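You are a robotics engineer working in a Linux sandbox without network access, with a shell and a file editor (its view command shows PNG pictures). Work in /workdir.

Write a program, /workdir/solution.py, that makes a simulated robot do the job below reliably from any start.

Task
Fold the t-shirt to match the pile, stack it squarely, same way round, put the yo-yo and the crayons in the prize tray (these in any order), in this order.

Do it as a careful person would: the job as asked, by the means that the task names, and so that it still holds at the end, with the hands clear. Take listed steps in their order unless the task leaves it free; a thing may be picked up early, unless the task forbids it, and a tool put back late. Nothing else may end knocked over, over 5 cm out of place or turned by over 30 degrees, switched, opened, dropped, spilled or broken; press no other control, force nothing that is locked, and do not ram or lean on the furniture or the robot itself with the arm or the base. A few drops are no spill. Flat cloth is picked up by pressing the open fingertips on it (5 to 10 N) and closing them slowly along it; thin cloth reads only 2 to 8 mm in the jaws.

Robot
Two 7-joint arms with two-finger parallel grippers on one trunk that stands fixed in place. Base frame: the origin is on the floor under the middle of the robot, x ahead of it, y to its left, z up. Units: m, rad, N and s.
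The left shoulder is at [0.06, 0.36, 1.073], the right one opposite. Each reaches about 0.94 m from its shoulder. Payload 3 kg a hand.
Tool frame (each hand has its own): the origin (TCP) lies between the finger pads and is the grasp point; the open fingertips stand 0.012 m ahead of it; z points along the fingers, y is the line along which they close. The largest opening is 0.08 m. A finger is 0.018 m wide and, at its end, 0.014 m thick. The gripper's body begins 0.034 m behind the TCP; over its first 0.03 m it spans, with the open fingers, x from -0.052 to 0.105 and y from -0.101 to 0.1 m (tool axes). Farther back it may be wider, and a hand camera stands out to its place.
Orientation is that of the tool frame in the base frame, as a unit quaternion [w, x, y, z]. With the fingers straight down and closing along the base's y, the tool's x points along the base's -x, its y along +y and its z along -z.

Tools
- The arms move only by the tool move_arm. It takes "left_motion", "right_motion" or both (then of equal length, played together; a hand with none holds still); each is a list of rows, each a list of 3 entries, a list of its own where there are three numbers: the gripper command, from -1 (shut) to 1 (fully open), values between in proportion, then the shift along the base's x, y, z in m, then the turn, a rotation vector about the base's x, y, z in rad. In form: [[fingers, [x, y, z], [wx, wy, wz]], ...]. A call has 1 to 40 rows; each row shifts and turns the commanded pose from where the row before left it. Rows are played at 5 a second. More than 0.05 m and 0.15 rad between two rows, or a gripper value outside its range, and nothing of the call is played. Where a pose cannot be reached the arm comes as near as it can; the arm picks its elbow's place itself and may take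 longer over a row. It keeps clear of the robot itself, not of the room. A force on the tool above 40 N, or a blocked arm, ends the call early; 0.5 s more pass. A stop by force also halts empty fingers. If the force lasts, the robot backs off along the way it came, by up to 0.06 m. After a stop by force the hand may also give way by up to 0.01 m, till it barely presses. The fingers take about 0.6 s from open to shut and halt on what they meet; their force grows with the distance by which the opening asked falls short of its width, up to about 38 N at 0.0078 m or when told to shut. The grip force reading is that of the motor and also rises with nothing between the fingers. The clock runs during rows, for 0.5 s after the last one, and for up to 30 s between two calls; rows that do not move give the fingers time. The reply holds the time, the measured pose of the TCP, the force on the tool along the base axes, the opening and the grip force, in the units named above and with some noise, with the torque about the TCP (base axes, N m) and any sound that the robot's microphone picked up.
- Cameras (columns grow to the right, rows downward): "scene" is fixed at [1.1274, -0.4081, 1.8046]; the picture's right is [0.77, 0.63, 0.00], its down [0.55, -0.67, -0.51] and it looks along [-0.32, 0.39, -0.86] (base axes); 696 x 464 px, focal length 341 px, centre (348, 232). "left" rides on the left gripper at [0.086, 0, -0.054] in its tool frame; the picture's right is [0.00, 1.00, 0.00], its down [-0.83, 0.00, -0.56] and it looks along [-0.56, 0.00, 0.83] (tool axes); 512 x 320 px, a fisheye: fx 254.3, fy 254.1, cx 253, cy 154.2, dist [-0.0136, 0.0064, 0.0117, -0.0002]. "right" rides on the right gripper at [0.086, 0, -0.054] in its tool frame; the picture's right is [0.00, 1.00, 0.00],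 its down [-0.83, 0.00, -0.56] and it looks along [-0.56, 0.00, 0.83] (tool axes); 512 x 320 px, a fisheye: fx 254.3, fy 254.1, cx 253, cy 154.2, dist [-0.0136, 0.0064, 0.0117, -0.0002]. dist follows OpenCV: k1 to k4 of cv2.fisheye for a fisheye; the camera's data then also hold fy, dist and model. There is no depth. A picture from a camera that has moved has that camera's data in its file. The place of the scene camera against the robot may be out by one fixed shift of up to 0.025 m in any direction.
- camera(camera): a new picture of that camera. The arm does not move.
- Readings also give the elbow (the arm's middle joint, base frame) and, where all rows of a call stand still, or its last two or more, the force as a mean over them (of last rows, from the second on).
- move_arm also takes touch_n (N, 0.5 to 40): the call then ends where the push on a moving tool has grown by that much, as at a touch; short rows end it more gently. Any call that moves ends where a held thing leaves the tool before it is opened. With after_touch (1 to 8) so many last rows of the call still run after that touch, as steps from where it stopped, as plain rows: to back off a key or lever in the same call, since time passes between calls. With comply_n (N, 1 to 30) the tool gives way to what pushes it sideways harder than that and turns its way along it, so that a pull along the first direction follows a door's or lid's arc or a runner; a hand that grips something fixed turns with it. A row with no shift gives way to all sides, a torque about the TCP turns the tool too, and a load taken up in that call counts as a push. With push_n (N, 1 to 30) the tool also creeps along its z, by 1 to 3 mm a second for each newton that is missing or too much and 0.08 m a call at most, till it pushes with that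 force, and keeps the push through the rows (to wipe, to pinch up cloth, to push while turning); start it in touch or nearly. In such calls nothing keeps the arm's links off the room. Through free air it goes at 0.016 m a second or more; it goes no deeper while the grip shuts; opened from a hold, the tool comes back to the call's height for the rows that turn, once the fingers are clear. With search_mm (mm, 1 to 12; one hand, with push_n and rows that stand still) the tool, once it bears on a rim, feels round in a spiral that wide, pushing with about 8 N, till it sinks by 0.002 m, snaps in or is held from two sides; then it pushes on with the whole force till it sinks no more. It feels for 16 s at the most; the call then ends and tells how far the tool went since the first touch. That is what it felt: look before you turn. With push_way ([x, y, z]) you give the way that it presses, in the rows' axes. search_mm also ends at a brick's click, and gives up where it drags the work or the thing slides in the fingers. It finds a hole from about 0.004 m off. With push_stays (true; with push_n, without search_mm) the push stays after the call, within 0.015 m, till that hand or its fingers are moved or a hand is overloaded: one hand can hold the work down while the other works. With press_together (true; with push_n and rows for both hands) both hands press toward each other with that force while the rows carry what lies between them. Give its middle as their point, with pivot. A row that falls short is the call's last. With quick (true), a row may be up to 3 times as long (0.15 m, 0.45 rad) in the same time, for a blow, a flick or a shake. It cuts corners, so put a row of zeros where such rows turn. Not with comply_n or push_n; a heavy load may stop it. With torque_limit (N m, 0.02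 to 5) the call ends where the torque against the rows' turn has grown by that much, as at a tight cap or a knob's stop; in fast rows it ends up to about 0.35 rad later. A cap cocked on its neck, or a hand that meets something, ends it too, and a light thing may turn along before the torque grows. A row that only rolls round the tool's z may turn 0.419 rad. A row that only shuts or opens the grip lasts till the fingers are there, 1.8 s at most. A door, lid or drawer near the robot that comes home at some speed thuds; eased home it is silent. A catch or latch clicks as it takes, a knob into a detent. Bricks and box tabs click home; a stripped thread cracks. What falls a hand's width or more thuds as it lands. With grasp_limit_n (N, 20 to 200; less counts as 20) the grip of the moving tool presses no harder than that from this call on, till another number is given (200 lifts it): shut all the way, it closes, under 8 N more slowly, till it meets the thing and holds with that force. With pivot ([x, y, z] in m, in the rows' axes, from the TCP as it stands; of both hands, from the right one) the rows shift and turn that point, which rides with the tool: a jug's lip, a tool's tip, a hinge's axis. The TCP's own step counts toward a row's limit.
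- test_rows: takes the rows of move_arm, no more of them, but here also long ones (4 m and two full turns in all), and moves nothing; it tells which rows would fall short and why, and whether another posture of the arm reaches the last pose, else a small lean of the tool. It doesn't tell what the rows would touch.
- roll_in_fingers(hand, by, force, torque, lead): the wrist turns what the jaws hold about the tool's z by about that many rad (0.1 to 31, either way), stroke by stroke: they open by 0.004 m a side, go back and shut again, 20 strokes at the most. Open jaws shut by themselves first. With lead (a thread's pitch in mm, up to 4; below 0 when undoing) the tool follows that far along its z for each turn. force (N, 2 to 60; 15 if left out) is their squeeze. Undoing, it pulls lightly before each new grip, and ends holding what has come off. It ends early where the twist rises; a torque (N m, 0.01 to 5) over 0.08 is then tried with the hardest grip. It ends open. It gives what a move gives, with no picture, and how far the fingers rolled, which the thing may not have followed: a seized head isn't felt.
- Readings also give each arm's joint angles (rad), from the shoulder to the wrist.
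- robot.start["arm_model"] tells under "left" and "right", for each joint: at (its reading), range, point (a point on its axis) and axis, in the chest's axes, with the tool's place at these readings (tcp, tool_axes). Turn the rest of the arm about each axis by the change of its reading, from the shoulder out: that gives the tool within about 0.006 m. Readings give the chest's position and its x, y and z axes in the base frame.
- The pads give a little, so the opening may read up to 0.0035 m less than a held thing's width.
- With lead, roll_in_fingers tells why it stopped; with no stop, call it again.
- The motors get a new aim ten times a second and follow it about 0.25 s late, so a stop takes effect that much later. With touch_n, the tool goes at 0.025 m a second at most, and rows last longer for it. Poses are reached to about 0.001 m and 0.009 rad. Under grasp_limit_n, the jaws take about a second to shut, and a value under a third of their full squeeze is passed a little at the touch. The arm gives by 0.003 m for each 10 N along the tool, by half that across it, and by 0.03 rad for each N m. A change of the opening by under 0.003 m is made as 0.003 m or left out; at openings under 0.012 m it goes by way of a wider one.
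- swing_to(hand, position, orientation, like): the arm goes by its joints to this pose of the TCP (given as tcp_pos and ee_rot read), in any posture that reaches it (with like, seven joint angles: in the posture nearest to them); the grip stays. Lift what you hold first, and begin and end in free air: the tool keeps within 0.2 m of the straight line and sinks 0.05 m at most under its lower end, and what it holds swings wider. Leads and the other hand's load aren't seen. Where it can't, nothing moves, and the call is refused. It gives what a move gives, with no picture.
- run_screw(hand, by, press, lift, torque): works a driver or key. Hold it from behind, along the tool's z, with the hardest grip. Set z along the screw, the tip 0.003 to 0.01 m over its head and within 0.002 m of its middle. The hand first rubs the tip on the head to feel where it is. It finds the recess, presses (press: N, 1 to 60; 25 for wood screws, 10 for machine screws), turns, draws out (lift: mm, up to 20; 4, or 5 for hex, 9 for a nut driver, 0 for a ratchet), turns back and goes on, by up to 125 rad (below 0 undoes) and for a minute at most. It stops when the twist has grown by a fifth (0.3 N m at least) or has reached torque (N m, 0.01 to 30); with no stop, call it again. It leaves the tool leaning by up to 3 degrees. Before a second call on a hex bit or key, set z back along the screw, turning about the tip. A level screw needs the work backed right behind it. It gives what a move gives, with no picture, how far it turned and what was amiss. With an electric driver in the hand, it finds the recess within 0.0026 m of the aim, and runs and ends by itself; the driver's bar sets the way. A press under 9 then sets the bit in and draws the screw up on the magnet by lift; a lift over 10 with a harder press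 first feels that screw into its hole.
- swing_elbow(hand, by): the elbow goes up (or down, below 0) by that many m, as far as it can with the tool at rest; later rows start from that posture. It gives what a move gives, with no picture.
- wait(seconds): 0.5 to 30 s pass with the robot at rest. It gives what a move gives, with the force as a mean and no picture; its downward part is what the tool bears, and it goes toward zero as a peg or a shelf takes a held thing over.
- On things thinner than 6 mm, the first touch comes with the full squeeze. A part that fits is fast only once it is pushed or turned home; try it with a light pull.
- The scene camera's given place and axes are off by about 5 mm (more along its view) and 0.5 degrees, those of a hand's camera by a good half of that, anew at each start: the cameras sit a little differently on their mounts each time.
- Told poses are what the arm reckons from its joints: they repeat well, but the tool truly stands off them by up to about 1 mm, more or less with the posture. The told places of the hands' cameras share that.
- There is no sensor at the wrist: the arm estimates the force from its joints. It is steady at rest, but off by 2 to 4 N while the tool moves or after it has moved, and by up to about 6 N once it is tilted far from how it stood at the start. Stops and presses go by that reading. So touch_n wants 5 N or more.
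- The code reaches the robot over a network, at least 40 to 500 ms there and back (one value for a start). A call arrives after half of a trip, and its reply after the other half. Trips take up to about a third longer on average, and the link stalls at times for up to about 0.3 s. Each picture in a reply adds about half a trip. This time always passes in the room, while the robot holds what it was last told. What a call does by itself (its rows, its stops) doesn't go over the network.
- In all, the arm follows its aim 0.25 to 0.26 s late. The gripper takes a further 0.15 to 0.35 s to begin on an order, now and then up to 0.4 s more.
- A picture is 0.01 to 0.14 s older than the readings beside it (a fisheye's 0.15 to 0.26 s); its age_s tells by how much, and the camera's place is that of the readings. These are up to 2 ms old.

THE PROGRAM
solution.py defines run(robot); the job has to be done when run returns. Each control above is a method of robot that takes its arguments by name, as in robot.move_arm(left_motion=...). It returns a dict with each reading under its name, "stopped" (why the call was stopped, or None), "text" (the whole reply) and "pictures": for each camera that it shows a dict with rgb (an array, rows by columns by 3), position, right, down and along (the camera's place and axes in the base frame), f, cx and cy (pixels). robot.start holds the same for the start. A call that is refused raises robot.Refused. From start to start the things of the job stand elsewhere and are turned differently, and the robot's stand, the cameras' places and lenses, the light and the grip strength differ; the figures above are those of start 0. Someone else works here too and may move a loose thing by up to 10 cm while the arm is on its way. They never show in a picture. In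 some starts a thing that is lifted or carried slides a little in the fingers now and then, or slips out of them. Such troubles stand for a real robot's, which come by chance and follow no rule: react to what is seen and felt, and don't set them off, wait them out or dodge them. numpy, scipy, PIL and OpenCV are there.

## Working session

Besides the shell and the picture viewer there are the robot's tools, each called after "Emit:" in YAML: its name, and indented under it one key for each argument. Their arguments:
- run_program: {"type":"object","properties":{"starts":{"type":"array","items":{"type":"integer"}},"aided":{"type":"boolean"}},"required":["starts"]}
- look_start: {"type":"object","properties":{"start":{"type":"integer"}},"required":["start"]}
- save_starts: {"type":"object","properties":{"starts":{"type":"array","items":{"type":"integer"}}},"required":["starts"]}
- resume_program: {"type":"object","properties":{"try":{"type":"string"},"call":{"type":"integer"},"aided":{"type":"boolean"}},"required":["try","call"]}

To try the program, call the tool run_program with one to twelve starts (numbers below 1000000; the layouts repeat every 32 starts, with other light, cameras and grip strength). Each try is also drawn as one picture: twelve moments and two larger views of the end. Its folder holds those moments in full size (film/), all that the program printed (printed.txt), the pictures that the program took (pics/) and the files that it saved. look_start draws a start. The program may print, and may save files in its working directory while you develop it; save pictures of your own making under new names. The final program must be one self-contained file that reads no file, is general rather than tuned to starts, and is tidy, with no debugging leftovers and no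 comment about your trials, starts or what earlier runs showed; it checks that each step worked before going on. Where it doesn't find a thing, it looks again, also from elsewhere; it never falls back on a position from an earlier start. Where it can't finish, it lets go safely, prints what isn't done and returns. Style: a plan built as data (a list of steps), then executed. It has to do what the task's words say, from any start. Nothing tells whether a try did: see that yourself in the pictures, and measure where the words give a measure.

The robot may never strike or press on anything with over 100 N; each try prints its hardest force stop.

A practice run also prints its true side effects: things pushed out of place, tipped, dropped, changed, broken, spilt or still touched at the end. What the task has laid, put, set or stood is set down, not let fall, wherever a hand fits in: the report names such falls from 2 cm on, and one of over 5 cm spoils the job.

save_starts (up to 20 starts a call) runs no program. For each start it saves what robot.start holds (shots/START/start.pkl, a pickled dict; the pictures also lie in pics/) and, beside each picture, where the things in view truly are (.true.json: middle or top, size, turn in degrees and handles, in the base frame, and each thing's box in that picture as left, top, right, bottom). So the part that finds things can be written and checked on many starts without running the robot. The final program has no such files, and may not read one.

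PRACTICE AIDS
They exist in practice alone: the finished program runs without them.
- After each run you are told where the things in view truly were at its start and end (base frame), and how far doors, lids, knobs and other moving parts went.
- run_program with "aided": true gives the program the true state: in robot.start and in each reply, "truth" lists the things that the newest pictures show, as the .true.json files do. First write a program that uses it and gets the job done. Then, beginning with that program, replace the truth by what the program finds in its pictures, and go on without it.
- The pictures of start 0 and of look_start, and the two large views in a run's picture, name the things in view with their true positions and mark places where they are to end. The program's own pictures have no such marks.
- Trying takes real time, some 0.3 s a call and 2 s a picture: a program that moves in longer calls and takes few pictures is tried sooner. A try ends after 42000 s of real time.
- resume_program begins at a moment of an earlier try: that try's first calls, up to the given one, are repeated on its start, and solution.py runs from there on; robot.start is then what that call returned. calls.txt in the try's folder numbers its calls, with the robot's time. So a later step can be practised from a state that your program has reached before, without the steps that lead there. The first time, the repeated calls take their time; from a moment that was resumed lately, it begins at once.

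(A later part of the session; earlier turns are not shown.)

```bash
cd /workdir; python3 dev/flare.py 042; python3 dev/fin.py 042; grep -v " test \|path cost" runs/042_start235/log.txt | cut -c1-170 | sed -n '1,48p'
```

```text
042_start0     0.207  0.211  0.198  0.219  0.240  0.209  0.229  0.010  0.244 -0.004  0.011  0.112
042_start234   0.210  0.214  0.200  0.198  0.211  0.200  0.219  0.021  0.240  0.005 -0.001 -0.009
042_start236   0.209  0.232  0.203  0.215  0.240  0.231  0.237  0.022  0.238 -0.007  0.004  0.021
042_start237   0.208  0.215  0.197  0.213  0.228  0.205  0.223  0.010  0.241  0.000  0.006  0.051
042_start238   0.206  0.206  0.185  0.181  0.199  0.181  0.216  0.035  0.238  0.003  0.005 -0.021
042_start239   0.209  0.194  0.192  0.204  0.164  0.200  0.225  0.021  0.244  0.002  0.004  0.019
042_start241   0.209  0.217  0.201  0.220  0.240  0.208  0.225  0.005  0.239 -0.002  0.012  0.063
042_start242   0.205  0.208  0.197  0.207  0.228  0.196  0.206 -0.001  0.242  0.003  0.002 -0.013
042_start243   0.209  0.214  0.200  0.204  0.222  0.206  0.224  0.020  0.254  0.002  0.006 -0.021
042_start244   0.208  0.210  0.196  0.209  0.205  0.201  0.219  0.010  0.241  0.002  0.010  0.016
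                pile    hem  waist  shldr   roll   fold  width  flare    len     cx     cy   turn
mean           0.208  0.212  0.197  0.207  0.218  0.204  0.222  0.015  0.242  0.000  0.006  0.022
sd             0.001  0.009  0.005  0.011  0.023  0.012  0.008  0.010  0.004  0.004  0.004  0.041
width ~ 1,shoulder,waist,roll [ 0.223  0.28   0.395 -0.055] 0.0067
width ~ 1,shoulder,waist,hem,roll [ 0.209  0.602 -0.671  0.998 -0.304] [0.006 0.243 0.634 0.336 0.124] 0.0049
fold ~ 1,shoulder,waist,hem,roll [ 0.191  0.721  0.272  1.148 -0.322] [0.004 0.178 0.465 0.246 0.091] 0.0036
STEP find the things on the table
  1 travel     t=3.6 r=3 l [ 0.52   0.36   1.33  -0.002 -0.417  0.002] F[0.5, 0.1, 1.2] w80.0 q[ 0.   0.1 -0.   1.2 -0.   2.2 -0. ] r [ 0.52  -0.36   1.33   0.    -0.419 
  2 p001_left
  3 p002_right
  4 travel     t=7.8 r=9 r [ 0.42  -0.58   1.25   0.004 -0.204 -0.   ] F[2.3, 3.0, -0.4] w80.0 q[ 0.1 -0.3 -0.5  1.9 -0.2  1.7 -0.4] l [ 0.597  0.163  1.288  0.004 -0.222
  5 p003_left
  6 travel     t=11.7 r=12 l [ 0.421  0.58   1.25  -0.002 -0.206 -0.002] F[0.1, -0.4, 1.0] w80.0 q[-0.1 -0.3 -0.3  1.9 -0.2  1.7 -0.4] r [ 0.643 -0.385  1.293 -0.002 -0.1
  7 p004_right
survey 0.7600000000000002 {'yo-yo': Box(centre=array([0.624, 0.113]), size=array([0.047, 0.045]), angle=np.float64(3.141592653589793)), 'crayons': Box(centre=array([0.604
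STEP feel the height of the table
  8 travel     t=16.9 r=18 l [ 0.419  0.58   1.251 -0.002 -0.198 -0.002] F[-0.3, 0.5, 2.0] w80.0 q[-0.1 -0.3 -0.3  1.9 -0.2  1.7 -0.4] r [ 0.58  -0.141  0.802  0.394 -0. 
  9 touch_down t=19.3 r=20 r [ 0.58  -0.141  0.792  0.394 -0.     0.002] F[0.6, 2.4, -0.6] w80.0 q[ 0.5  0.5 -0.1  2.1  0.1  0.5 -0.1] stopped in row 8 (right hand): the 
 10 feel_heigh t=20.2 r=20 r [ 0.579 -0.14   0.801  0.403  0.     0.   ] F[0.3, 0.9, -1.0] w80.0 q[ 0.5  0.5 -0.1  2.2  0.1  0.5 -0.1]  
table z 0.7797860294311586
STEP measure the pile
 11 travel     t=25.4 r=25 l [ 0.419  0.58   1.25  -0.002 -0.198 -0.002] F[-0.9, -0.3, 0.9] w80.0 q[-0.1 -0.3 -0.3  1.9 -0.2  1.7 -0.4] r [ 0.535 -0.516  0.882 -0.313 -0.
 12 touch_down t=34.1 r=31 r [ 0.535 -0.515  0.818 -0.313 -0.    -0.002] F[0.5, 1.5, -0.4] w80.0 q[ 0.1  0.4 -0.4  2.4  0.3  0.4 -0.2]  
 13 touch_down t=37.9 r=34 r [ 0.535 -0.515  0.799 -0.313  0.     0.   ] F[-0.2, -0.4, 2.1] w80.0 q[ 0.1  0.4 -0.3  2.4  0.4  0.4 -0.3] stopped in row 15 (right hand): th
 14 feel_heigh t=39.0 r=36 r [ 0.535 -0.516  0.881 -0.313  0.002 -0.002] F[0.6, 0.8, -0.6] w80.0 q[ 0.2  0.2 -0.5  2.4  0.2  0.6 -0.1]  
 15 travel     t=41.3 r=38 l [ 0.42   0.58   1.25  -0.002 -0.198 -0.002] F[0.0, 0.4, 1.1] w80.0 q[-0.1 -0.3 -0.3  1.9 -0.2  1.7 -0.4] r [ 0.531 -0.465  1.119 -0.006 -0.37
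 16 p005_right
pile Box(centre=array([ 0.474, -0.465]), size=array([0.231, 0.206]), angle=np.float64(-0.034079140889199167))
berth Box(centre=array([ 0.474, -0.345]), size=array([0.231, 0.206]), angle=np.float64(0.11592085911080083))
STEP move the toys out of the way
 17 travel     t=46.6 r=44 r [ 0.421 -0.58   1.25   0.006 -0.206 -0.001] F[0.6, 2.0, -1.4] w80.0 q[ 0.2 -0.4 -0.5  1.9 -0.2  1.8 -0.4] l [ 0.68   0.115  1.018  0.002 -0.3
 18 p006_left
   found yo-yo Box(centre=array([0.625, 0.112]), size=array([0.045, 0.045]), angle=np.float64(1.5707963267948966))
park yo-yo Box(centre=array([0.477, 0.036]), size=array([0.473, 0.528]), angle=np.float64(4.701829032425985)) (np.float64(0.01874550931421329), 'right', array([ 0.625,  0
carry yo-yo right [ 0.625  0.112  0.798  0.524 -0.    -0.   ] [ 0.68  -0.38   0.798  0.547 -0.    -0.   ]
 19 travel     t=55.2 r=56 l [ 0.42   0.581  1.25  -0.002 -0.208  0.   ] F[0.0, 0.0, 0.9] w80.0 q[-0.2 -0.3 -0.3  1.9 -0.2  1.7 -0.4] r [0.626 0.115 0.858 0.518 0.002 0.0
 20 carry      t=58.9 r=59 r [ 0.625  0.112  0.797  0.528 -0.004 -0.001] F[-0.6, 1.3, 0.5] w80.0 q[ 0.7  0.9  0.   1.3 -0.   0.9  0.2]  
 21 p007_right
   between 168 113
trouble the yo-yo is not between the fingers
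STEP move the toys out of the way
 22 travel     t=65.6 r=65 r [ 0.419 -0.579  1.251  0.    -0.198 -0.006] F[0.3, 2.0, -1.6] w80.0 q[ 0.1 -0.4 -0.5  1.9 -0.2  1.7 -0.4] l [ 0.685  0.113  1.018 -0.002 -0.3
 23 p008_left
   found yo-yo Box(centre=array([0.626, 0.112]), size=array([0.045, 0.042]), angle=np.float64(1.5707963267948966))
park yo-yo Box(centre=array([0.477, 0.036]), size=array([0.473, 0.528]), angle=np.float64(4.701829032425985)) (np.float64(0.018737044769142154), 'right', array([ 0.626,  
carry yo-yo right [ 0.626  0.112  0.798  0.524 -0.    -0.   ] [ 0.68  -0.38   0.798  0.547 -0.    -0.   ]
 24 travel     t=74.2 r=74 l [ 0.42   0.581  1.25   0.004 -0.2    0.002] F[0.4, 0.8, 1.5] w80.0 q[-0.2 -0.3 -0.3  1.9 -0.2  1.7 -0.4] r [0.627 0.112 0.858 0.52  0.001 0.0
 25 carry      t=78.1 r=77 r [0.627 0.112 0.797 0.52  0.001 0.002] F[0.5, 0.8, 2.2] w80.0 q[ 0.7  0.9  0.   1.3 -0.   0.9  0.2]  
 26 p009_right
   between 168 111
trouble the yo-yo is not between the fingers
STEP move the toys out of the way
 27 travel     t=84.9 r=83 r [ 0.419 -0.579  1.251  0.004 -0.204  0.002] F[0.8, 3.1, -0.3] w80.0 q[ 0.1 -0.4 -0.5  1.9 -0.2  1.7 -0.4] l [ 0.688  0.113  1.017  0.002 -0.3
 28 p010_left
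```

View /workdir/tmp/m.png

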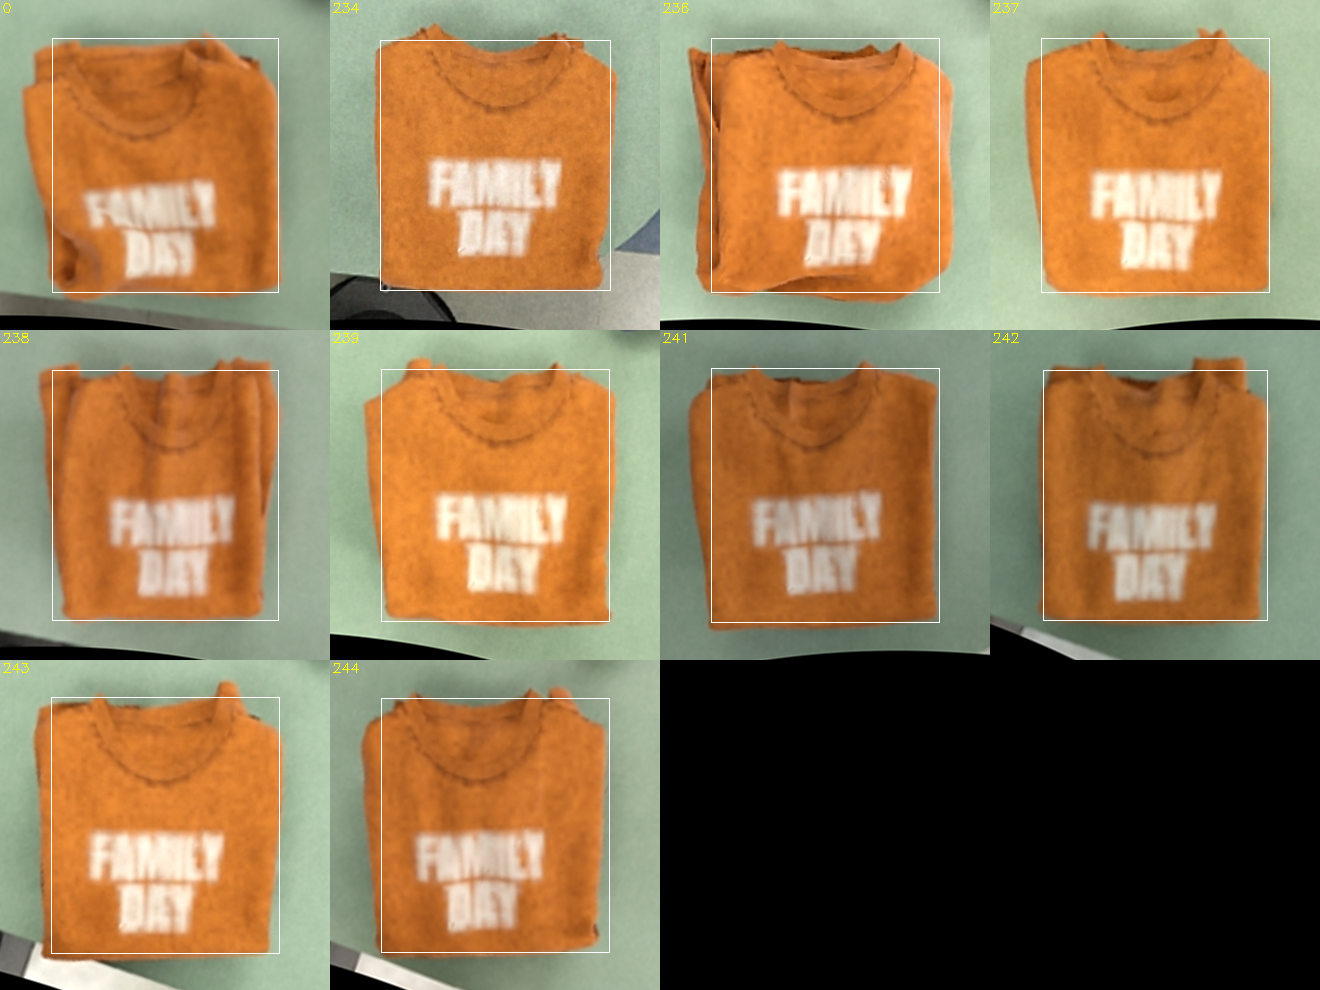

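```bash
cd /workdir && grep -h "touch_down.*stopped" runs/04[2]_*/log.txt runs/033_*/log.txt | cut -c1-110 | awk 'NR<=30'; grep -A3 "^ *9\b" runs/042_start235/calls.txt | cut -c1-400 | head; for s in 236; do grep -c " test " runs/042_start$s/log.txt; grep -v " test \|travel \| p0\|untwist" runs/042_start$s/log.txt | sed -n '/lay the shirt flat/,/put the cray/p' | cut -c1-200 | awk '{k=substr($0,1,14); if (k==p && k ~ /path/) n++; else {if (n) print "  ...",n; n=0; print}; p=k}'; done
```

```text
 10 touch_down t=28.3 r=25 r [ 0.66  -0.12   0.752  0.38  -0.004 -0.003] F[-1.9, 1.4, -0.1] w79.9 q[ 0.5  0.8 
 13 touch_down t=42.0 r=35 r [ 0.613 -0.443  0.793 -0.148 -0.002 -0.004] F[-0.2, -0.9, 0.9] w79.9 q[ 0.1  0.5 
  9 touch_down t=24.0 r=22 l [ 0.602  0.08   0.751 -0.474  0.     0.   ] F[0.0, -0.6, 0.7] w80.0 q[ 0.1  0.7  
 12 touch_down t=38.9 r=35 r [ 0.597 -0.33   0.79   0.052 -0.002  0.006] F[-0.7, -0.1, -0.1] w80.0 q[ 0.3  0.5
  9 touch_down t=19.3 r=20 r [ 0.58  -0.141  0.792  0.394 -0.     0.002] F[0.6, 2.4, -0.6] w80.0 q[ 0.5  0.5 -
 13 touch_down t=37.9 r=34 r [ 0.535 -0.515  0.799 -0.313  0.     0.   ] F[-0.2, -0.4, 2.1] w80.0 q[ 0.1  0.4 
  9 touch_down t=23.1 r=23 r [ 0.56  -0.279  0.759  0.156 -0.002 -0.   ] F[-0.4, -0.1, -0.2] w79.9 q[ 0.1  0.5
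 12 touch_down t=37.0 r=35 r [ 0.419 -0.636  0.799 -0.654  0.     0.   ] F[-0.8, -1.9, 2.1] w79.9 q[-0.4  0.3 
  9 touch_down t=21.8 r=21 r [ 0.5   -0.081  0.747  0.566  0.003  0.003] F[0.5, 0.3, 0.9] w79.9 q[ 0.4  0.6  0
 12 touch_down t=34.8 r=32 r [ 0.542 -0.361  0.787  0.002  0.    -0.002] F[-0.1, 0.7, 2.2] w79.9 q[ 0.   0.4 -
  9 touch_down t=21.8 r=21 r [ 0.54  -0.08   0.759  0.53   0.005  0.004] F[-0.2, 1.9, 0.8] w80.0 q[ 0.4  0.6  
 12 touch_down t=35.0 r=34 r [ 0.589 -0.442  0.8   -0.156  0.004  0.002] F[-0.3, 0.9, 0.7] w80.0 q[-0.1  0.5 -
 10 touch_down t=29.0 r=26 r [ 0.58  -0.06   0.762  0.52   0.004  0.001] F[0.4, 0.0, 1.7] w79.9 q[ 0.4  0.7  0
 13 touch_down t=43.0 r=37 r [ 0.549 -0.44   0.803 -0.158 -0.002  0.004] F[-1.6, -1.8, 0.7] w79.9 q[-0.   0.4 
  9 touch_down t=22.3 r=22 r [ 0.481 -0.059  0.759  0.624  0.001  0.003] F[0.0, -3.1, 0.5] w80.1 q[ 0.5  0.5  
 12 touch_down t=35.2 r=36 r [ 0.528 -0.337  0.799  0.052  0.    -0.002] F[-0.8, -3.7, 0.9] w79.8 q[ 0.1  0.3 
  9 touch_down t=21.1 r=20 r [ 0.58  -0.18   0.761  0.334  0.    -0.002] F[-0.5, 0.8, 1.2] w80.0 q[ 0.4  0.6 -
 12 touch_down t=34.5 r=31 r [ 0.575 -0.507  0.801 -0.275  0.004  0.001] F[-0.5, 0.5, 2.6] w80.0 q[ 0.   0.5 -
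  9 touch_down t=20.1 r=20 r [ 0.6   -0.14   0.759  0.387  0.007  0.005] F[-0.3, -1.0, 0.6] w79.9 q[ 0.4  0.6 
 12 touch_down t=33.1 r=30 r [ 0.56  -0.554  0.8   -0.368 -0.004  0.001] F[-1.3, -0.7, 0.2] w79.9 q[-0.1  0.5 
140 touch_down t=348.2 r=1664 l [ 0.659 -0.219  0.782 -1.092  0.184 -0.352] F[1.6, 1.5, 2.4] w0.0 q[ 0.6  1.2 
180 touch_down t=473.3 r=1808 r [0.553 0.352 0.773 4.188 0.353 0.609] F[0.9, 0.6, 1.3] w52.6 q[ 0.8  1.3  0.2 
193 touch_down t=515.5 r=1840 r [0.581 0.218 0.773 3.265 0.684 0.083] F[0.7, -0.6, 1.4] w0.0 q[ 1.5  1.2 -0.7 
  9 touch_down t=21.1 r=21 r [ 0.581 -0.259  0.753  0.188 -0.002 -0.002] F[0.0, -0.8, -0.5] w80.0 q[ 0.1  0.6 
 12 touch_down t=33.9 r=34 r [ 0.542 -0.539  0.794 -0.354  0.002 -0.   ] F[-0.5, -0.4, 0.5] w80.0 q[-0.2  0.4 
  9 touch_down t=20.8 r=20 r [ 0.601 -0.28   0.759  0.142  0.002 -0.004] F[0.0, -0.5, 0.9] w80.0 q[ 0.1  0.6  
 12 touch_down t=33.7 r=33 r [ 0.564 -0.552  0.799 -0.362 -0.002  0.   ] F[1.1, 0.3, 0.3] w80.0 q[-0.2  0.5 -0
 25 touch_down t=66.4 r=72 r [ 0.678 -0.249  0.791  0.247 -0.     0.004] F[0.9, 1.0, 0.5] w0.0 q[ 0.   0.7  0.
  9 touch_down t=24.1 r=21 r [ 0.559 -0.22   0.762  0.275 -0.     0.002] F[-0.1, 0.5, 1.2] w80.0 q[ 0.2  0.5  
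 12 touch_down t=37.7 r=34 r [ 0.506 -0.607  0.804 -0.509  0.004  0.001] F[-0.5, 0.2, 2.1] w80.0 q[-0.2  0.4 -
9 19.3 s move_arm
10 20.2 s move_arm
11 25.4 s move_arm
12 34.1 s move_arm
487
STEP lay the shirt flat
   flat? False 0.18859467405402186 0.0 0.27906976744186046 [np.float64(0.6585365853658537), np.float64(0.0)]
draw_out right [0.32  0.101] 0.0036451631374287284 [ 0.4  -0.36] 4.611607907359202
   path cost [(np.float64(0.19), 0.19)]
 44 pinch      t=125.0 r=135 r [0.32  0.101 0.761 3.014 0.002 0.002] F[0.0, -0.9, 4.4] w44.8 q[ 0.7  0.6  0.3  2.2 -0.4  0.4 -1.7]  
 45 pinch      t=127.8 r=163 r [ 0.32   0.101  0.761  3.014  0.002 -0.006] F[-1.5, 0.0, 3.6] w3.4 q[ 0.7  0.6  0.3  2.2 -0.4  0.4 -1.7]  
 46 lift_and_l t=135.8 r=247 r [ 0.459  0.219  1.323 -0.095  0.184  0.275] F[-2.6, -0.3, -0.5] w3.8 q[ 0.8  0.4  0.3  1.  -0.1  1.4  1.1]  
 48 lift_and_l t=141.7 r=309 r [ 0.401 -0.354  0.793 -0.102  0.004  0.002] F[0.3, 0.3, 1.0] w3.8 q[ 0.2  0.2 -0.2  2.9  0.2  0.1 -0. ]  
spread 0.5078223983325573 0.014789102015832993 [ 0.67 -0.15] 0.049218926974512994
   path cost [(np.float64(1.33), 1.24, 0.09)]
 53 pinch      t=153.6 r=434 l [ 0.468  0.149  0.762 -0.645  0.008  0.004] F[-1.0, -0.8, 5.1] w34.6 q[ 0.4  0.4  0.   2.5 -0.1  0.2 -0.1]  
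 54 pinch      t=156.8 r=469 l [ 0.467  0.149  0.762 -0.649  0.007  0.002] F[-0.1, -1.4, 5.8] w3.8 q[ 0.4  0.4  0.   2.5 -0.1  0.2 -0.1]  
 55 lift_and_l t=161.4 r=514 l [ 0.253  0.08   1.145 -0.466 -0.    -0.002] F[2.5, -0.4, 0.5] w3.8 q[ 0.6 -0.7  0.3  2.5  0.2  1.3  0.3] r [ 0.278 -0.419  1.147  0.074  0.002 -0.002] F[-0.8, 1.2, -0.1]
 56 pull_taut  t=165.1 r=548 l [ 0.251  0.114  1.146 -0.46  -0.003 -0.003] F[0.2, -3.9, 0.7] w3.8 q[ 0.6 -0.8  0.3  2.6  0.2  1.4  0.2] r [ 0.28  -0.453  1.147  0.074  0.002  0.   ] F[-1.3, 2.4, 0.6] 
   taut [np.float64(0.0343), np.float64(0.0336)]
 58 lift_and_l t=170.0 r=597 l [ 0.656  0.13   0.77  -0.464  0.001  0.006] F[0.0, -2.7, 2.4] w3.8 q[ 0.3  0.7  0.1  1.8 -0.1  0.6 -0. ] r [ 0.684 -0.429  0.77   0.08  -0.006 -0.006] F[-1.1, 1.2, 0.0] 
 59 let_go     t=171.1 r=608 l [ 0.656  0.13   0.77  -0.462  0.001  0.006] F[-0.4, -0.8, 1.6] w23.8 q[ 0.3  0.7  0.1  1.8 -0.1  0.6 -0. ] r [ 0.684 -0.43   0.77   0.08  -0.006 -0.006] F[-1.7, -0.2, 1.
 60 let_go     t=172.4 r=618 l [ 0.675  0.131  0.819 -0.464  0.001  0.006] F[-0.1, -0.8, 0.5] w23.8 q[ 0.3  0.7  0.1  1.8 -0.1  0.7 -0. ] r [ 0.704 -0.429  0.82   0.08  -0.006 -0.006] F[-0.4, -1.3, -0
   flat? True -0.010968105544910789 0.023255813953488372 1.0 [np.float64(0.5853658536585366), np.float64(1.0)]
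plan_lay ('right', 'left') 0.04271286552965579 [ 0.325 -0.195] -2.121577399820384 [-0.852  0.523]
DO plan_flat
   path cost [(np.float64(1.04), 0.07, 0.98)]
 65 pinch      t=187.5 r=638 r [ 0.413 -0.195  0.762  0.7   -0.001 -0.003] F[-0.1, -0.3, 2.7] w34.9 q[ 0.7  0.3 -0.1  2.7  0.4  0.1 -0.6] l [ 0.689  0.106  0.762 -0.04   0.004 -0.008] F[0.0, -0.1, 3.9
 66 pinch      t=190.4 r=670 r [ 0.414 -0.194  0.762  0.704  0.001 -0.002] F[-1.7, 0.1, 5.9] w3.4 q[ 0.7  0.4 -0.1  2.7  0.4  0.1 -0.6] l [ 0.689  0.106  0.762 -0.048  0.004 -0.006] F[-0.1, -0.7, 2.3]
 67 lift_and_l t=195.2 r=715 r [ 0.603 -0.313  1.132  0.997  0.     0.   ] F[-0.9, -0.5, -0.1] w3.4 q[ 0.7 -0.1 -0.6  2.  -0.   1.2 -0.9] l [ 0.815  0.032  1.177  0.263  0.447 -0.194] F[-1.6, 0.2, 1.0
 68 pull_taut  t=198.1 r=743 l [ 0.825  0.048  1.177  0.267  0.461 -0.199] F[-1.5, -2.6, 1.4] w3.6 q[ 0.4  0.7  0.1  1.  -0.   1.   0.7] r [ 0.592 -0.33   1.132  0.997  0.001  0.003] F[0.4, 2.9, 0.1] 
   taut [np.float64(0.0187), np.float64(0.0202)]
 70 lift_and_l t=203.4 r=806 r [ 0.263 -0.123  0.769  0.998 -0.066 -0.079] F[0.4, 0.8, -0.9] w3.2 q[ 1.   0.2 -0.1  2.9  0.2  0.1 -0.2] l [ 0.452  0.275  0.769  0.259  0.005 -0.005] F[0.6, -3.0, 1.5] 
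 71 let_go     t=204.9 r=822 r [ 0.262 -0.124  0.769  1.007 -0.066 -0.08 ] F[0.1, 0.4, -0.4] w23.2 q[ 1.   0.2 -0.1  2.9  0.2  0.1 -0.2] l [ 0.453  0.276  0.77   0.259  0.005 -0.005] F[1.3, -0.7, 0.7]
 72 let_go     t=206.2 r=832 r [ 0.245 -0.113  0.819  1.001 -0.116 -0.139] F[-1.3, -0.6, -1.1] w23.2 q[ 1.1  0.  -0.1  2.9  0.   0.4 -0.1] l [ 0.435  0.286  0.819  0.259  0.002 -0.004] F[1.7, -0.1, -0
   flat? True 0.10321097918792307 1.0 1.0 [np.float64(1.0), np.float64(0.0)]
STEP fold its sides under
fold_under 1 True 0.006090713794104363 [-0.044  0.112 -0.446  0.098]
   path cost [(np.float64(0.96), 0.88, 0.08)]
 77 pinch      t=219.8 r=850 l [0.651 0.117 0.762 0.222 0.    0.   ] F[-1.7, 0.0, 6.7] w34.6 q[ 0.4  0.7  0.   1.8 -0.   0.6  0.6] r [ 0.433 -0.221  0.762  0.965 -0.003  0.001] F[-1.6, -0.3, 5.7] w35.
 78 pinch      t=223.4 r=892 l [ 0.652  0.117  0.762  0.222  0.    -0.002] F[-0.7, -0.4, 5.4] w3.2 q[ 0.4  0.7  0.   1.8 -0.   0.6  0.6] r [ 0.433 -0.22   0.762  0.963 -0.002 -0.005] F[-1.7, -0.6, 7.4
 79 fold_under t=226.5 r=930 l [ 0.489  0.239  0.922  0.231  0.    -0.002] F[0.3, -0.9, 0.5] w3.2 q[ 0.3 -0.1 -0.   2.6  0.   0.6  0.5] r [ 0.251 -0.108  0.924  0.968 -0.068 -0.081] F[-0.9, 0.4, -1.2]
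 81 fold_under t=229.9 r=968 l [0.657 0.117 0.77  0.222 0.004 0.004] F[-1.3, -0.1, 1.2] w3.2 q[ 0.4  0.7  0.   1.8 -0.   0.6  0.6] r [ 0.424 -0.219  0.769  0.968 -0.002 -0.001] F[-2.1, 1.5, 0.8] w3.4 
 82 let_go     t=231.3 r=983 l [0.657 0.117 0.77  0.222 0.004 0.004] F[-1.2, -0.2, 1.0] w23.2 q[ 0.4  0.7  0.   1.8 -0.   0.6  0.6] r [ 0.424 -0.219  0.769  0.968 -0.001 -0.003] F[-2.0, 1.5, 0.4] w23.
 83 let_go     t=232.6 r=995 l [0.673 0.106 0.82  0.222 0.001 0.006] F[0.5, -2.3, -0.7] w23.2 q[ 0.4  0.7  0.   1.8 -0.   0.7  0.6] r [ 0.441 -0.23   0.82   0.969  0.    -0.004] F[-0.6, 0.3, -0.6] w23
   excess -0.009794050462260506
fold_under -1 False 0.0 [-0.044 -0.105 -0.457 -0.106]
   path cost [(np.float64(0.19), 0.11, 0.08)]
 91 pinch      t=254.9 r=1018 l [ 0.493  0.235  0.762 -2.152  0.002  0.001] F[-2.6, -0.6, 9.4] w35.3 q[ 0.2  0.4  0.   2.5 -0.1  0.2 -1.8] r [ 0.268 -0.112  0.762  0.99  -0.013 -0.023] F[-1.0, -0.8, 4
 92 pinch      t=257.9 r=1050 l [ 0.493  0.234  0.762 -2.152  0.009  0.   ] F[0.2, -1.4, 4.9] w3.4 q[ 0.2  0.4  0.   2.5 -0.1  0.2 -1.8] r [ 0.267 -0.112  0.762  0.993 -0.002 -0.017] F[-0.3, -1.4, 5.5
 93 fold_under t=260.6 r=1079 l [ 0.617  0.165  0.86  -2.144 -0.004 -0.   ] F[-0.5, 0.2, 0.6] w3.4 q[ 0.2  0.4  0.1  2.1 -0.1  0.6 -1.8] r [ 0.382 -0.199  0.861  0.992 -0.007 -0.004] F[-1.8, 0.4, -0.3
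 95 fold_under t=263.3 r=1109 l [ 0.493  0.238  0.77  -2.156 -0.006 -0.001] F[1.7, -1.9, 2.2] w3.4 q[ 0.2  0.4  0.1  2.5 -0.1  0.2 -1.8] r [ 0.263 -0.112  0.769  0.993 -0.038 -0.052] F[-0.6, -0.1, 0.2
 96 let_go     t=264.7 r=1125 l [ 0.493  0.238  0.77  -2.154 -0.008 -0.002] F[1.5, -1.8, 1.8] w23.4 q[ 0.2  0.4  0.1  2.5 -0.1  0.2 -1.8] r [ 0.263 -0.112  0.769  0.991 -0.037 -0.05 ] F[-0.7, -0.2, 0.
 97 let_go     t=266.2 r=1137 l [ 0.476  0.249  0.819 -2.156 -0.008 -0.002] F[0.3, 0.5, 0.8] w23.4 q[ 0.2  0.2  0.1  2.6 -0.1  0.3 -1.9] r [ 0.246 -0.101  0.819  0.992 -0.084 -0.102] F[-0.7, 0.7, -0.6
STEP see that they are even
   strip Box(centre=array([ 0.455, -0.002]), size=array([0.483, 0.239]), angle=np.float64(-2.1787236046921197)) widths [np.float64(0.232), np.float64(0.212), np.float64(0.203), np.float64(0.207), np.f
STEP slide the pile to where both hands reach it
   path cost [(np.float64(1.22), 0.46, 0.48)]
  ... 15
berth Box(centre=array([ 0.424, -0.384]), size=array([0.232, 0.209]), angle=np.float64(0.07712084731959584)) [0. 0.] [np.float64(0.39), np.float64(0.47), np.float64(0.55), np.float64(0.48), np.float64
push right [ 0.325 -0.671  0.761  1.303  0.     0.   ] [ 0.419 -0.498  0.761  1.603 -0.     0.   ]
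570 push_pile  t=407.2 r=1799 r [ 0.363 -0.603  0.761  1.424 -0.    -0.003] F[-0.8, -1.0, 1.3] w79.6 q[ 1.6 -0.5 -2.5  2.6 -1.1  0.3 -1.3]  
571 push_pile  t=412.9 r=1806 r [ 0.417 -0.499  0.761  1.602 -0.001  0.001] F[-1.4, 0.0, -1.3] w79.6 q[ 1.8 -0.5 -2.4  2.6 -1.2  0.4 -1.1]  
572 push_pile  t=414.9 r=1807 r [ 0.42  -0.525  0.841  1.6   -0.001  0.001] F[-0.5, -0.3, -0.6] w79.6 q[ 1.3 -0.3 -1.9  2.7 -0.7  0.4 -1.5]  
pile Box(centre=array([ 0.41 , -0.381]), size=array([0.232, 0.209]), angle=np.float64(0.09899350936755535))
   path cost [(np.float64(1.26), 0.46, 0.53)]
STEP fold the shirt in half onto the pile
596 pinch      t=442.6 r=1847 l [ 0.502 -0.043  0.765 -3.379 -0.387  0.089] F[0.9, 1.0, 4.7] w59.8 q[ 0.7  0.8  0.   1.7  0.2  1.  -2.8] r [0.397 0.031 0.765 0.129 0.394 0.054] F[-1.2, -1.9, 8.4] w59.
597 pinch      t=446.6 r=1885 l [ 0.502 -0.043  0.765 -3.379 -0.387  0.089] F[1.7, 0.2, 6.2] w5.2 q[ 0.6  0.8  0.1  1.7  0.2  1.  -2.8] r [0.398 0.032 0.765 0.137 0.396 0.055] F[1.1, -0.1, 9.0] w5.6 q
598 lift_and_l t=454.5 r=1964 l [ 0.556 -0.298  1.029 -1.1    0.209 -0.63 ] F[0.0, 2.6, 1.2] w5.0 q[ 1.1  0.7 -0.2  1.4  0.7  0.5 -0.7] r [ 0.571 -0.434  1.03   2.404 -0.32   0.537] F[0.3, 0.4, -2.1] 
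600 lift_and_l t=458.6 r=2011 l [ 0.314 -0.322  0.814 -1.105  0.184 -0.357] F[2.6, 0.6, 3.6] w5.2 q[ 1.6  0.8 -0.4  1.7  0.6  0.3 -0.3] r [ 0.327 -0.458  0.815  2.412 -0.294  0.268] F[0.6, 0.0, 2.5] w
601 let_go     t=459.9 r=2028 l [ 0.314 -0.322  0.814 -1.105  0.182 -0.358] F[2.1, 1.8, 2.6] w25.0 q[ 1.6  0.8 -0.4  1.7  0.6  0.3 -0.3] r [ 0.327 -0.458  0.815  2.412 -0.296  0.268] F[-0.3, -0.9, 0.7
602 let_go     t=461.3 r=2043 l [ 0.295 -0.324  0.864 -1.105  0.183 -0.356] F[-0.4, 1.1, -0.1] w25.2 q[ 1.7  0.7 -0.4  1.8  0.5  0.3 -0.2] r [ 0.307 -0.461  0.865  2.411 -0.297  0.267] F[-0.2, -1.4, -
STEP see that it lies neatly
final [0.232 0.209] [-0.125 -0.116] [0.111 0.124] size [0.238 0.237] out/edge/mid/turn [0.007 0.019 0.019 0.021] widths [0.231 0.221 0.232]
STEP bring the tray within reach
   found tray Box(centre=array([ 0.676, -0.562]), size=array([0.174, 0.123]), angle=np.float64(0.8329811954890303))
STEP slide the pile back
push right [ 0.412 -0.267  0.763  1.715  0.072 -0.495] [ 0.42  -0.459  0.763  1.393 -0.088 -0.492]
612 push_pile  t=491.1 r=2111 r [ 0.431 -0.341  0.762  1.475 -0.048 -0.494] F[-0.8, 0.7, 0.4] w79.6 q[ 0.1  0.3  0.1  2.6 -1.   0.6 -0.4]  
613 push_pile  t=497.1 r=2169 r [ 0.422 -0.458  0.763  1.394 -0.091 -0.493] F[-1.8, 1.5, 0.1] w79.6 q[-0.1  0.3 -0.1  2.6 -1.2  0.5 -0.4]  
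614 push_pile  t=499.0 r=2179 r [ 0.428 -0.428  0.842  1.397 -0.089 -0.492] F[0.5, 1.8, 1.2] w79.6 q[-0.1  0.1 -0.   2.7 -0.9  0.7 -0.7]  
final [ 0.02  -0.005] 0.035594668208710656 size [0.236 0.236]
STEP put the crayons in the tray
```

```bash
cd /workdir && d=runs/042_start236; sed -n '/^ 84 /,/^ 90 /p;/^ 98 /,/^10[4] /p' $d/log.txt | cut -c1-330; grep "^5[6][4-9] \|^57[3-9] \|^59[0-5] " $d/log.txt | cut -c1-300; grep " test " $d/log.txt | sed -n '8,470p' | sed 's/.*)\] //' | sed 's/[0-9.]\+ m and [0-9.]\+ rad//' | cut -c1-120 | sort | uniq -c | sort -rn | head -8; ls $d/o*.png $d/s*.png | tr '\n' ' '
```

```text
 84 travel     t=237.1 r=998 l [ 0.419  0.579  1.25   0.008 -0.2   -0.005] F[1.3, -1.1, -1.0] w23.2 q[-0.1 -0.3 -0.4  1.9 -0.2  1.7 -0.4] r [ 0.562 -0.009  1.215 -0.002 -0.37   0.002] F[-0.8, -1.0, -0.2] w79.9 q[ 0.8  0.5 -0.4  1.   0.4  2.   0.5]  
 85 p020_right
 86 travel     t=242.6 r=1002 r [ 0.42  -0.581  1.25  -0.004 -0.194 -0.004] F[-0.8, -1.0, 0.0] w79.9 q[ 0.6 -0.5 -0.8  1.9 -0.4  1.8 -0.2] l [ 0.494  0.012  1.265 -0.006 -0.366  0.003] F[0.7, -0.3, -2.5] w79.9 q[0.4 0.3 0.3 1.2 0.2 2.  0.7]  
 87 untwist right 245.3 [ 0.6 -0.5 -0.8  1.9 -0.4  1.8 -0.2] [-0.5 -0.3  0.   1.9 -0.1  1.7 -0.5] [ 0.     0.    -0.     0.002  0.    -0.004] None
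 88 p021_left
   excess -0.009794050462260506
fold_under -1 False 0.0 [-0.044 -0.105 -0.457 -0.106]
   path cost [(np.float64(0.19), 0.11, 0.08)]
 89 test [array([-2.15,  0.  ,  0.  ]), array([ 0.992, -0.011, -0.017])] every row is in reach
 90 travel     t=252.7 r=1010 l [ 0.493  0.235  0.811 -2.152 -0.001  0.002] F[-0.8, -0.8, -0.3] w35.3 q[ 0.2  0.3  0.1  2.6 -0.1  0.3 -1.8] r [ 0.267 -0.112  0.811  0.991 -0.067 -0.073] F[-0.1, -0.1, 0.5] w34.9 q[ 0.   0.1  0.8  2.9 -0.2  0.3 -0. ]  
 98 travel     t=271.3 r=1141 r [ 0.421 -0.581  1.249 -0.006 -0.192 -0.003] F[-1.4, 0.3, 0.2] w23.6 q[-0.6 -0.3  0.1  1.9 -0.1  1.7 -0.5] l [ 0.489  0.011  1.115  0.004 -0.374  0.007] F[1.7, 1.4, -1.0] w79.7 q[0.3 0.2 0.3 1.7 0.2 1.6 0.6]  
 99 p023_left
100 travel     t=276.8 r=1145 l [ 0.421  0.581  1.251 -0.002 -0.2   -0.002] F[0.3, -2.7, -0.4] w79.7 q[-0.1 -0.3 -0.4  1.9 -0.2  1.7 -0.4] r [ 0.512 -0.001  1.266  0.002 -0.372 -0.002] F[-0.5, -0.4, -1.0] w79.6 q[ 0.1  0.4  0.8  1.  -0.   2.   0.8]  
101 untwist right 279.1 [ 0.1  0.4  0.8  1.  -0.   2.   0.8] [0.6 0.4 0.  1.  0.2 2.  0.7] [-0.    -0.    -0.    -0.002 -0.    -0.004] None
102 p024_right
   strip Box(centre=array([ 0.455, -0.002]), size=array([0.483, 0.239]), angle=np.float64(-2.1787236046921197)) widths [np.float64(0.232), np.float64(0.212), np.float64(0.203), np.float64(0.207), np.float64(0.215)] print [ 0.259 -0.   ] 0.098 0.117
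STEP slide the pile to where both hands reach it
   path cost [(np.float64(1.22), 0.46, 0.48)]
103 test [array([-3.75 , -0.328,  0.228]), array([-0.608,  0.328, -0.228])] left hand would fall short: row 6, 7, 8, 9, 10, 11, 12, 13, 14, 15, 16, 17 (row 6: joint 1 at its end (1 is at the shoulder); short by 0.02 m and 0.105 rad; another postu
104 test [array([-3.75 , -0.328,  0.228]), array([-0.238,  0.389, -0.094])] left hand would fall short: row 6, 7, 8, 9, 10, 11, 12, 13, 14, 15, 16, 17 (row 6: joint 1 at its end (1 is at the shoulder); short by 0.02 m and 0.105 rad; another postu
564 test [array([-3.38 , -0.389,  0.094]), array([-0.978,  0.223, -0.332])] left hand would fall short: row 5, 6, 8, 9, 10, 11, 12, 13, 14, 15, 16, 17 (row 5: the arm would meet the other arm; short by 0.05 m and 0.227 rad; another posture of the
565 test [array([-3.75 , -0.328,  0.228]), array([-0.608,  0.   , -0.   ])] left hand would fall short: row 6, 7, 8, 9, 10, 11, 12, 13, 14, 15, 16, 17 (row 6: joint 1 at its end (1 is at the shoulder); short by 0.02 m and 0.105 rad; another postu
566 test [array([-3.01 , -0.397, -0.053]), array([-0.238,  0.389, -0.094])] left hand would fall short: row 8, 9, 10, 11, 12, 13, 14, 15, 16, 17 (row 8: joint 1 at its end (1 is at the shoulder); short by 0.045 m and 0.087 rad; another posture of
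567 test [array([-3.38 , -0.389,  0.094]), array([0.132, 0.397, 0.053])] every row is in reach
568 test [array([1.303, 0.   , 0.   ])] every row is in reach
569 travel     t=398.5 r=1790 l [ 0.419  0.581  1.249  0.006 -0.202 -0.003] F[0.5, -1.2, -0.2] w79.7 q[-0.1 -0.3 -0.4  1.9 -0.2  1.7 -0.4] r [ 0.32  -0.696  0.841  1.307 -0.002 -0.001] F[-0.2, -0.8, 0.7] w79.6 q[ 1.1 -0.3 -2.1  2.6 -0.6  0.4 -1.8]  
573 travel     t=419.0 r=1810 l [ 0.419  0.581  1.25  -0.002 -0.2   -0.002] F[-0.4, -0.1, -1.2] w79.7 q[-0.1 -0.3 -0.4  1.9 -0.2  1.7 -0.4] r [ 0.483 -0.383  1.086  0.002 -0.366  0.002] F[-0.6, 0.8, -0.3] w79.6 q[ 0.7 -0.2 -0.7  2.2 -0.1  1.5  0.1]  
574 untwist right 421.1 [ 0.7 -0.2 -0.7  2.2 -0.1  1.5  0.1] [-0.1 -0.2  0.   2.2 -0.   1.5 -0. ] [ 0.     0.     0.     0.002 -0.    -0.   ] None
575 p025_right
576 travel     t=424.8 r=1814 l [ 0.42   0.58   1.25  -0.002 -0.198  0.008] F[0.2, -0.6, -1.0] w79.7 q[-0.1 -0.3 -0.4  1.9 -0.2  1.7 -0.4] r [ 0.515 -0.001  1.115 -0.006 -0.366 -0.001] F[0.2, -0.7, -0.3] w79.6 q[0.3 0.3 0.3 1.6 0.1 1.6 0.6]  
577 p026_right
578 travel     t=427.5 r=1816 l [ 0.42   0.58   1.25   0.008 -0.2   -0.001] F[0.1, -0.4, -1.3] w79.7 q[-0.1 -0.3 -0.4  1.9 -0.2  1.7 -0.4] r [ 0.514 -0.001  1.266  0.006 -0.372  0.001] F[-0.7, -0.8, -0.5] w79.6 q[0.3 0.4 0.3 1.  0.1 2.  0.7]  
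579 p027_right
590 test [array([-4.118, -0.224,  0.331]), array([-0.977,  0.224, -0.331])] left hand would fall short: row 6, 7, 8, 9, 10, 11, 12, 13, 14, 15, 16, 17 (row 6: joint 1 at its end (1 is at the shoulder); short by 0.035 m and 0.192 rad; another post
591 test [array([-3.378, -0.389,  0.094]), array([-0.977,  0.224, -0.331])] left hand would fall short: row 5, 6, 8, 9, 10, 11, 12, 13, 14, 15, 16, 17 (row 5: the arm would meet the other arm; short by 0.05 m and 0.227 rad; another posture of the
592 test [array([-3.748, -0.329,  0.228]), array([-0.607,  0.   , -0.   ])] left hand would fall short: row 6, 7, 8, 9, 10, 11, 12, 13, 14, 15, 16, 17 (row 6: joint 1 at its end (1 is at the shoulder); short by 0.02 m and 0.105 rad; another postu
593 test [array([-3.008, -0.396, -0.053]), array([-0.237,  0.389, -0.094])] left hand would fall short: row 8, 9, 10, 11, 12, 13, 14, 15, 16, 17 (row 8: joint 1 at its end (1 is at the shoulder); short by 0.046 m and 0.087 rad; another posture of
594 test [array([-3.378, -0.389,  0.094]), array([0.133, 0.396, 0.053])] every row is in reach
595 travel     t=440.1 r=1839 l [ 0.502 -0.042  0.813 -3.387 -0.387  0.1  ] F[0.3, 0.8, 0.3] w59.8 q[ 0.5  0.7  0.2  1.7  0.   1.1 -2.7] r [0.397 0.03  0.812 0.131 0.396 0.052] F[-0.1, -0.5, 1.0] w59.6 q[ 0.5  0.4  0.3  2.4 -1.4  0.3  1.9]  
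     96 left hand would fall short: row 5, 10, 11, 12, 13, 14, 15, 16, 17 (row 5: the arm would meet the other arm; short by ; a
     84 left hand would fall short: row 10, 11, 12, 13, 14, 15, 16, 17 (row 10: joint 1 at its end (1 is at the shoulder); short
     43 left hand would fall short: row 5, 8, 9, 10, 11, 12, 13, 14, 15, 16, 17 (row 5: the arm would meet the other arm; short 
     38 left hand would fall short: row 5, 6, 7, 8, 9, 10, 11, 12, 13, 14, 15, 16, 17 (row 5: the arm would meet the other arm; 
     28 left hand would fall short: row 8, 9, 10, 11, 12, 13, 14, 15, 16, 17 (row 8: joint 1 at its end (1 is at the shoulder); 
     20 left hand would fall short: row 8, 9, 10, 11, 12, 13, 14, 15, 16, 17 (row 8: joint 1, 2 at its end (1 is at the shoulder
     20 left hand would fall short: row 6, 7, 8, 9, 10, 11, 12, 13, 14, 15, 16, 17 (row 6: joint 1 at its end (1 is at the shoul
     18 left hand would fall short: row 5, 11, 12, 13, 14, 15, 16, 17 (row 5: the arm would meet the other arm; short by ; anoth
runs/042_start236/o005.png runs/042_start236/o006.png runs/042_start236/o008.png runs/042_start236/o010.png runs/042_start236/o011.png runs/042_start236/o012.png runs/042_start236/o014.png runs/042_start236/o016.png runs/042_start236/o018.png runs/042_start236/o020.png runs/042_start236/o021.png runs/042_start236/o023.png runs/042_start236/o024.png runs/042_start236/o025.png runs/042_start236/o026.png runs/042_start236/o027.png runs/042_start236/o029.png runs/042_start236/o031.png runs/042_start236/o032.png runs/042_start236/o034.png runs/042_start236/o035.png runs/042_start236/o037.png runs/042_start236/o038.png runs/042_start236/o040.png runs/042_start236/o041.png runs/042_start236/o042.png runs/042_start236/o043.png runs/042_start236/o045.png runs/042_start236/o046.png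 runs/042_start236/o047.png runs/042_start236/o048.png runs/042_start236/o049.png runs/042_start236/s013.png runs/042_start236/s015.png runs/042_start236/s017.png runs/042_start236/s019.png runs/042_start236/s022.png runs/042_start236/s028.png runs/042_start236/s030.png runs/042_start236/s033.png 
```

```bash
cd /workdir && d=runs/042_start236; python3 - <<'E'
import cv2,numpy as np
d='runs/042_start236/'
a=[cv2.resize(cv2.imread(d+f'o0{n}.png'),(450,360)) for n in (16,18,21,24)]
b=[cv2.resize(cv2.imread(d+f's0{n}.png')[60:330,120:480],(600,450),interpolation=cv2.INTER_CUBIC) for n in (28,30,33)]
cv2.imwrite('tmp/m.png',np.vstack([np.hstack(a),np.hstack(b)]))
E
```

```text
(no output)
```

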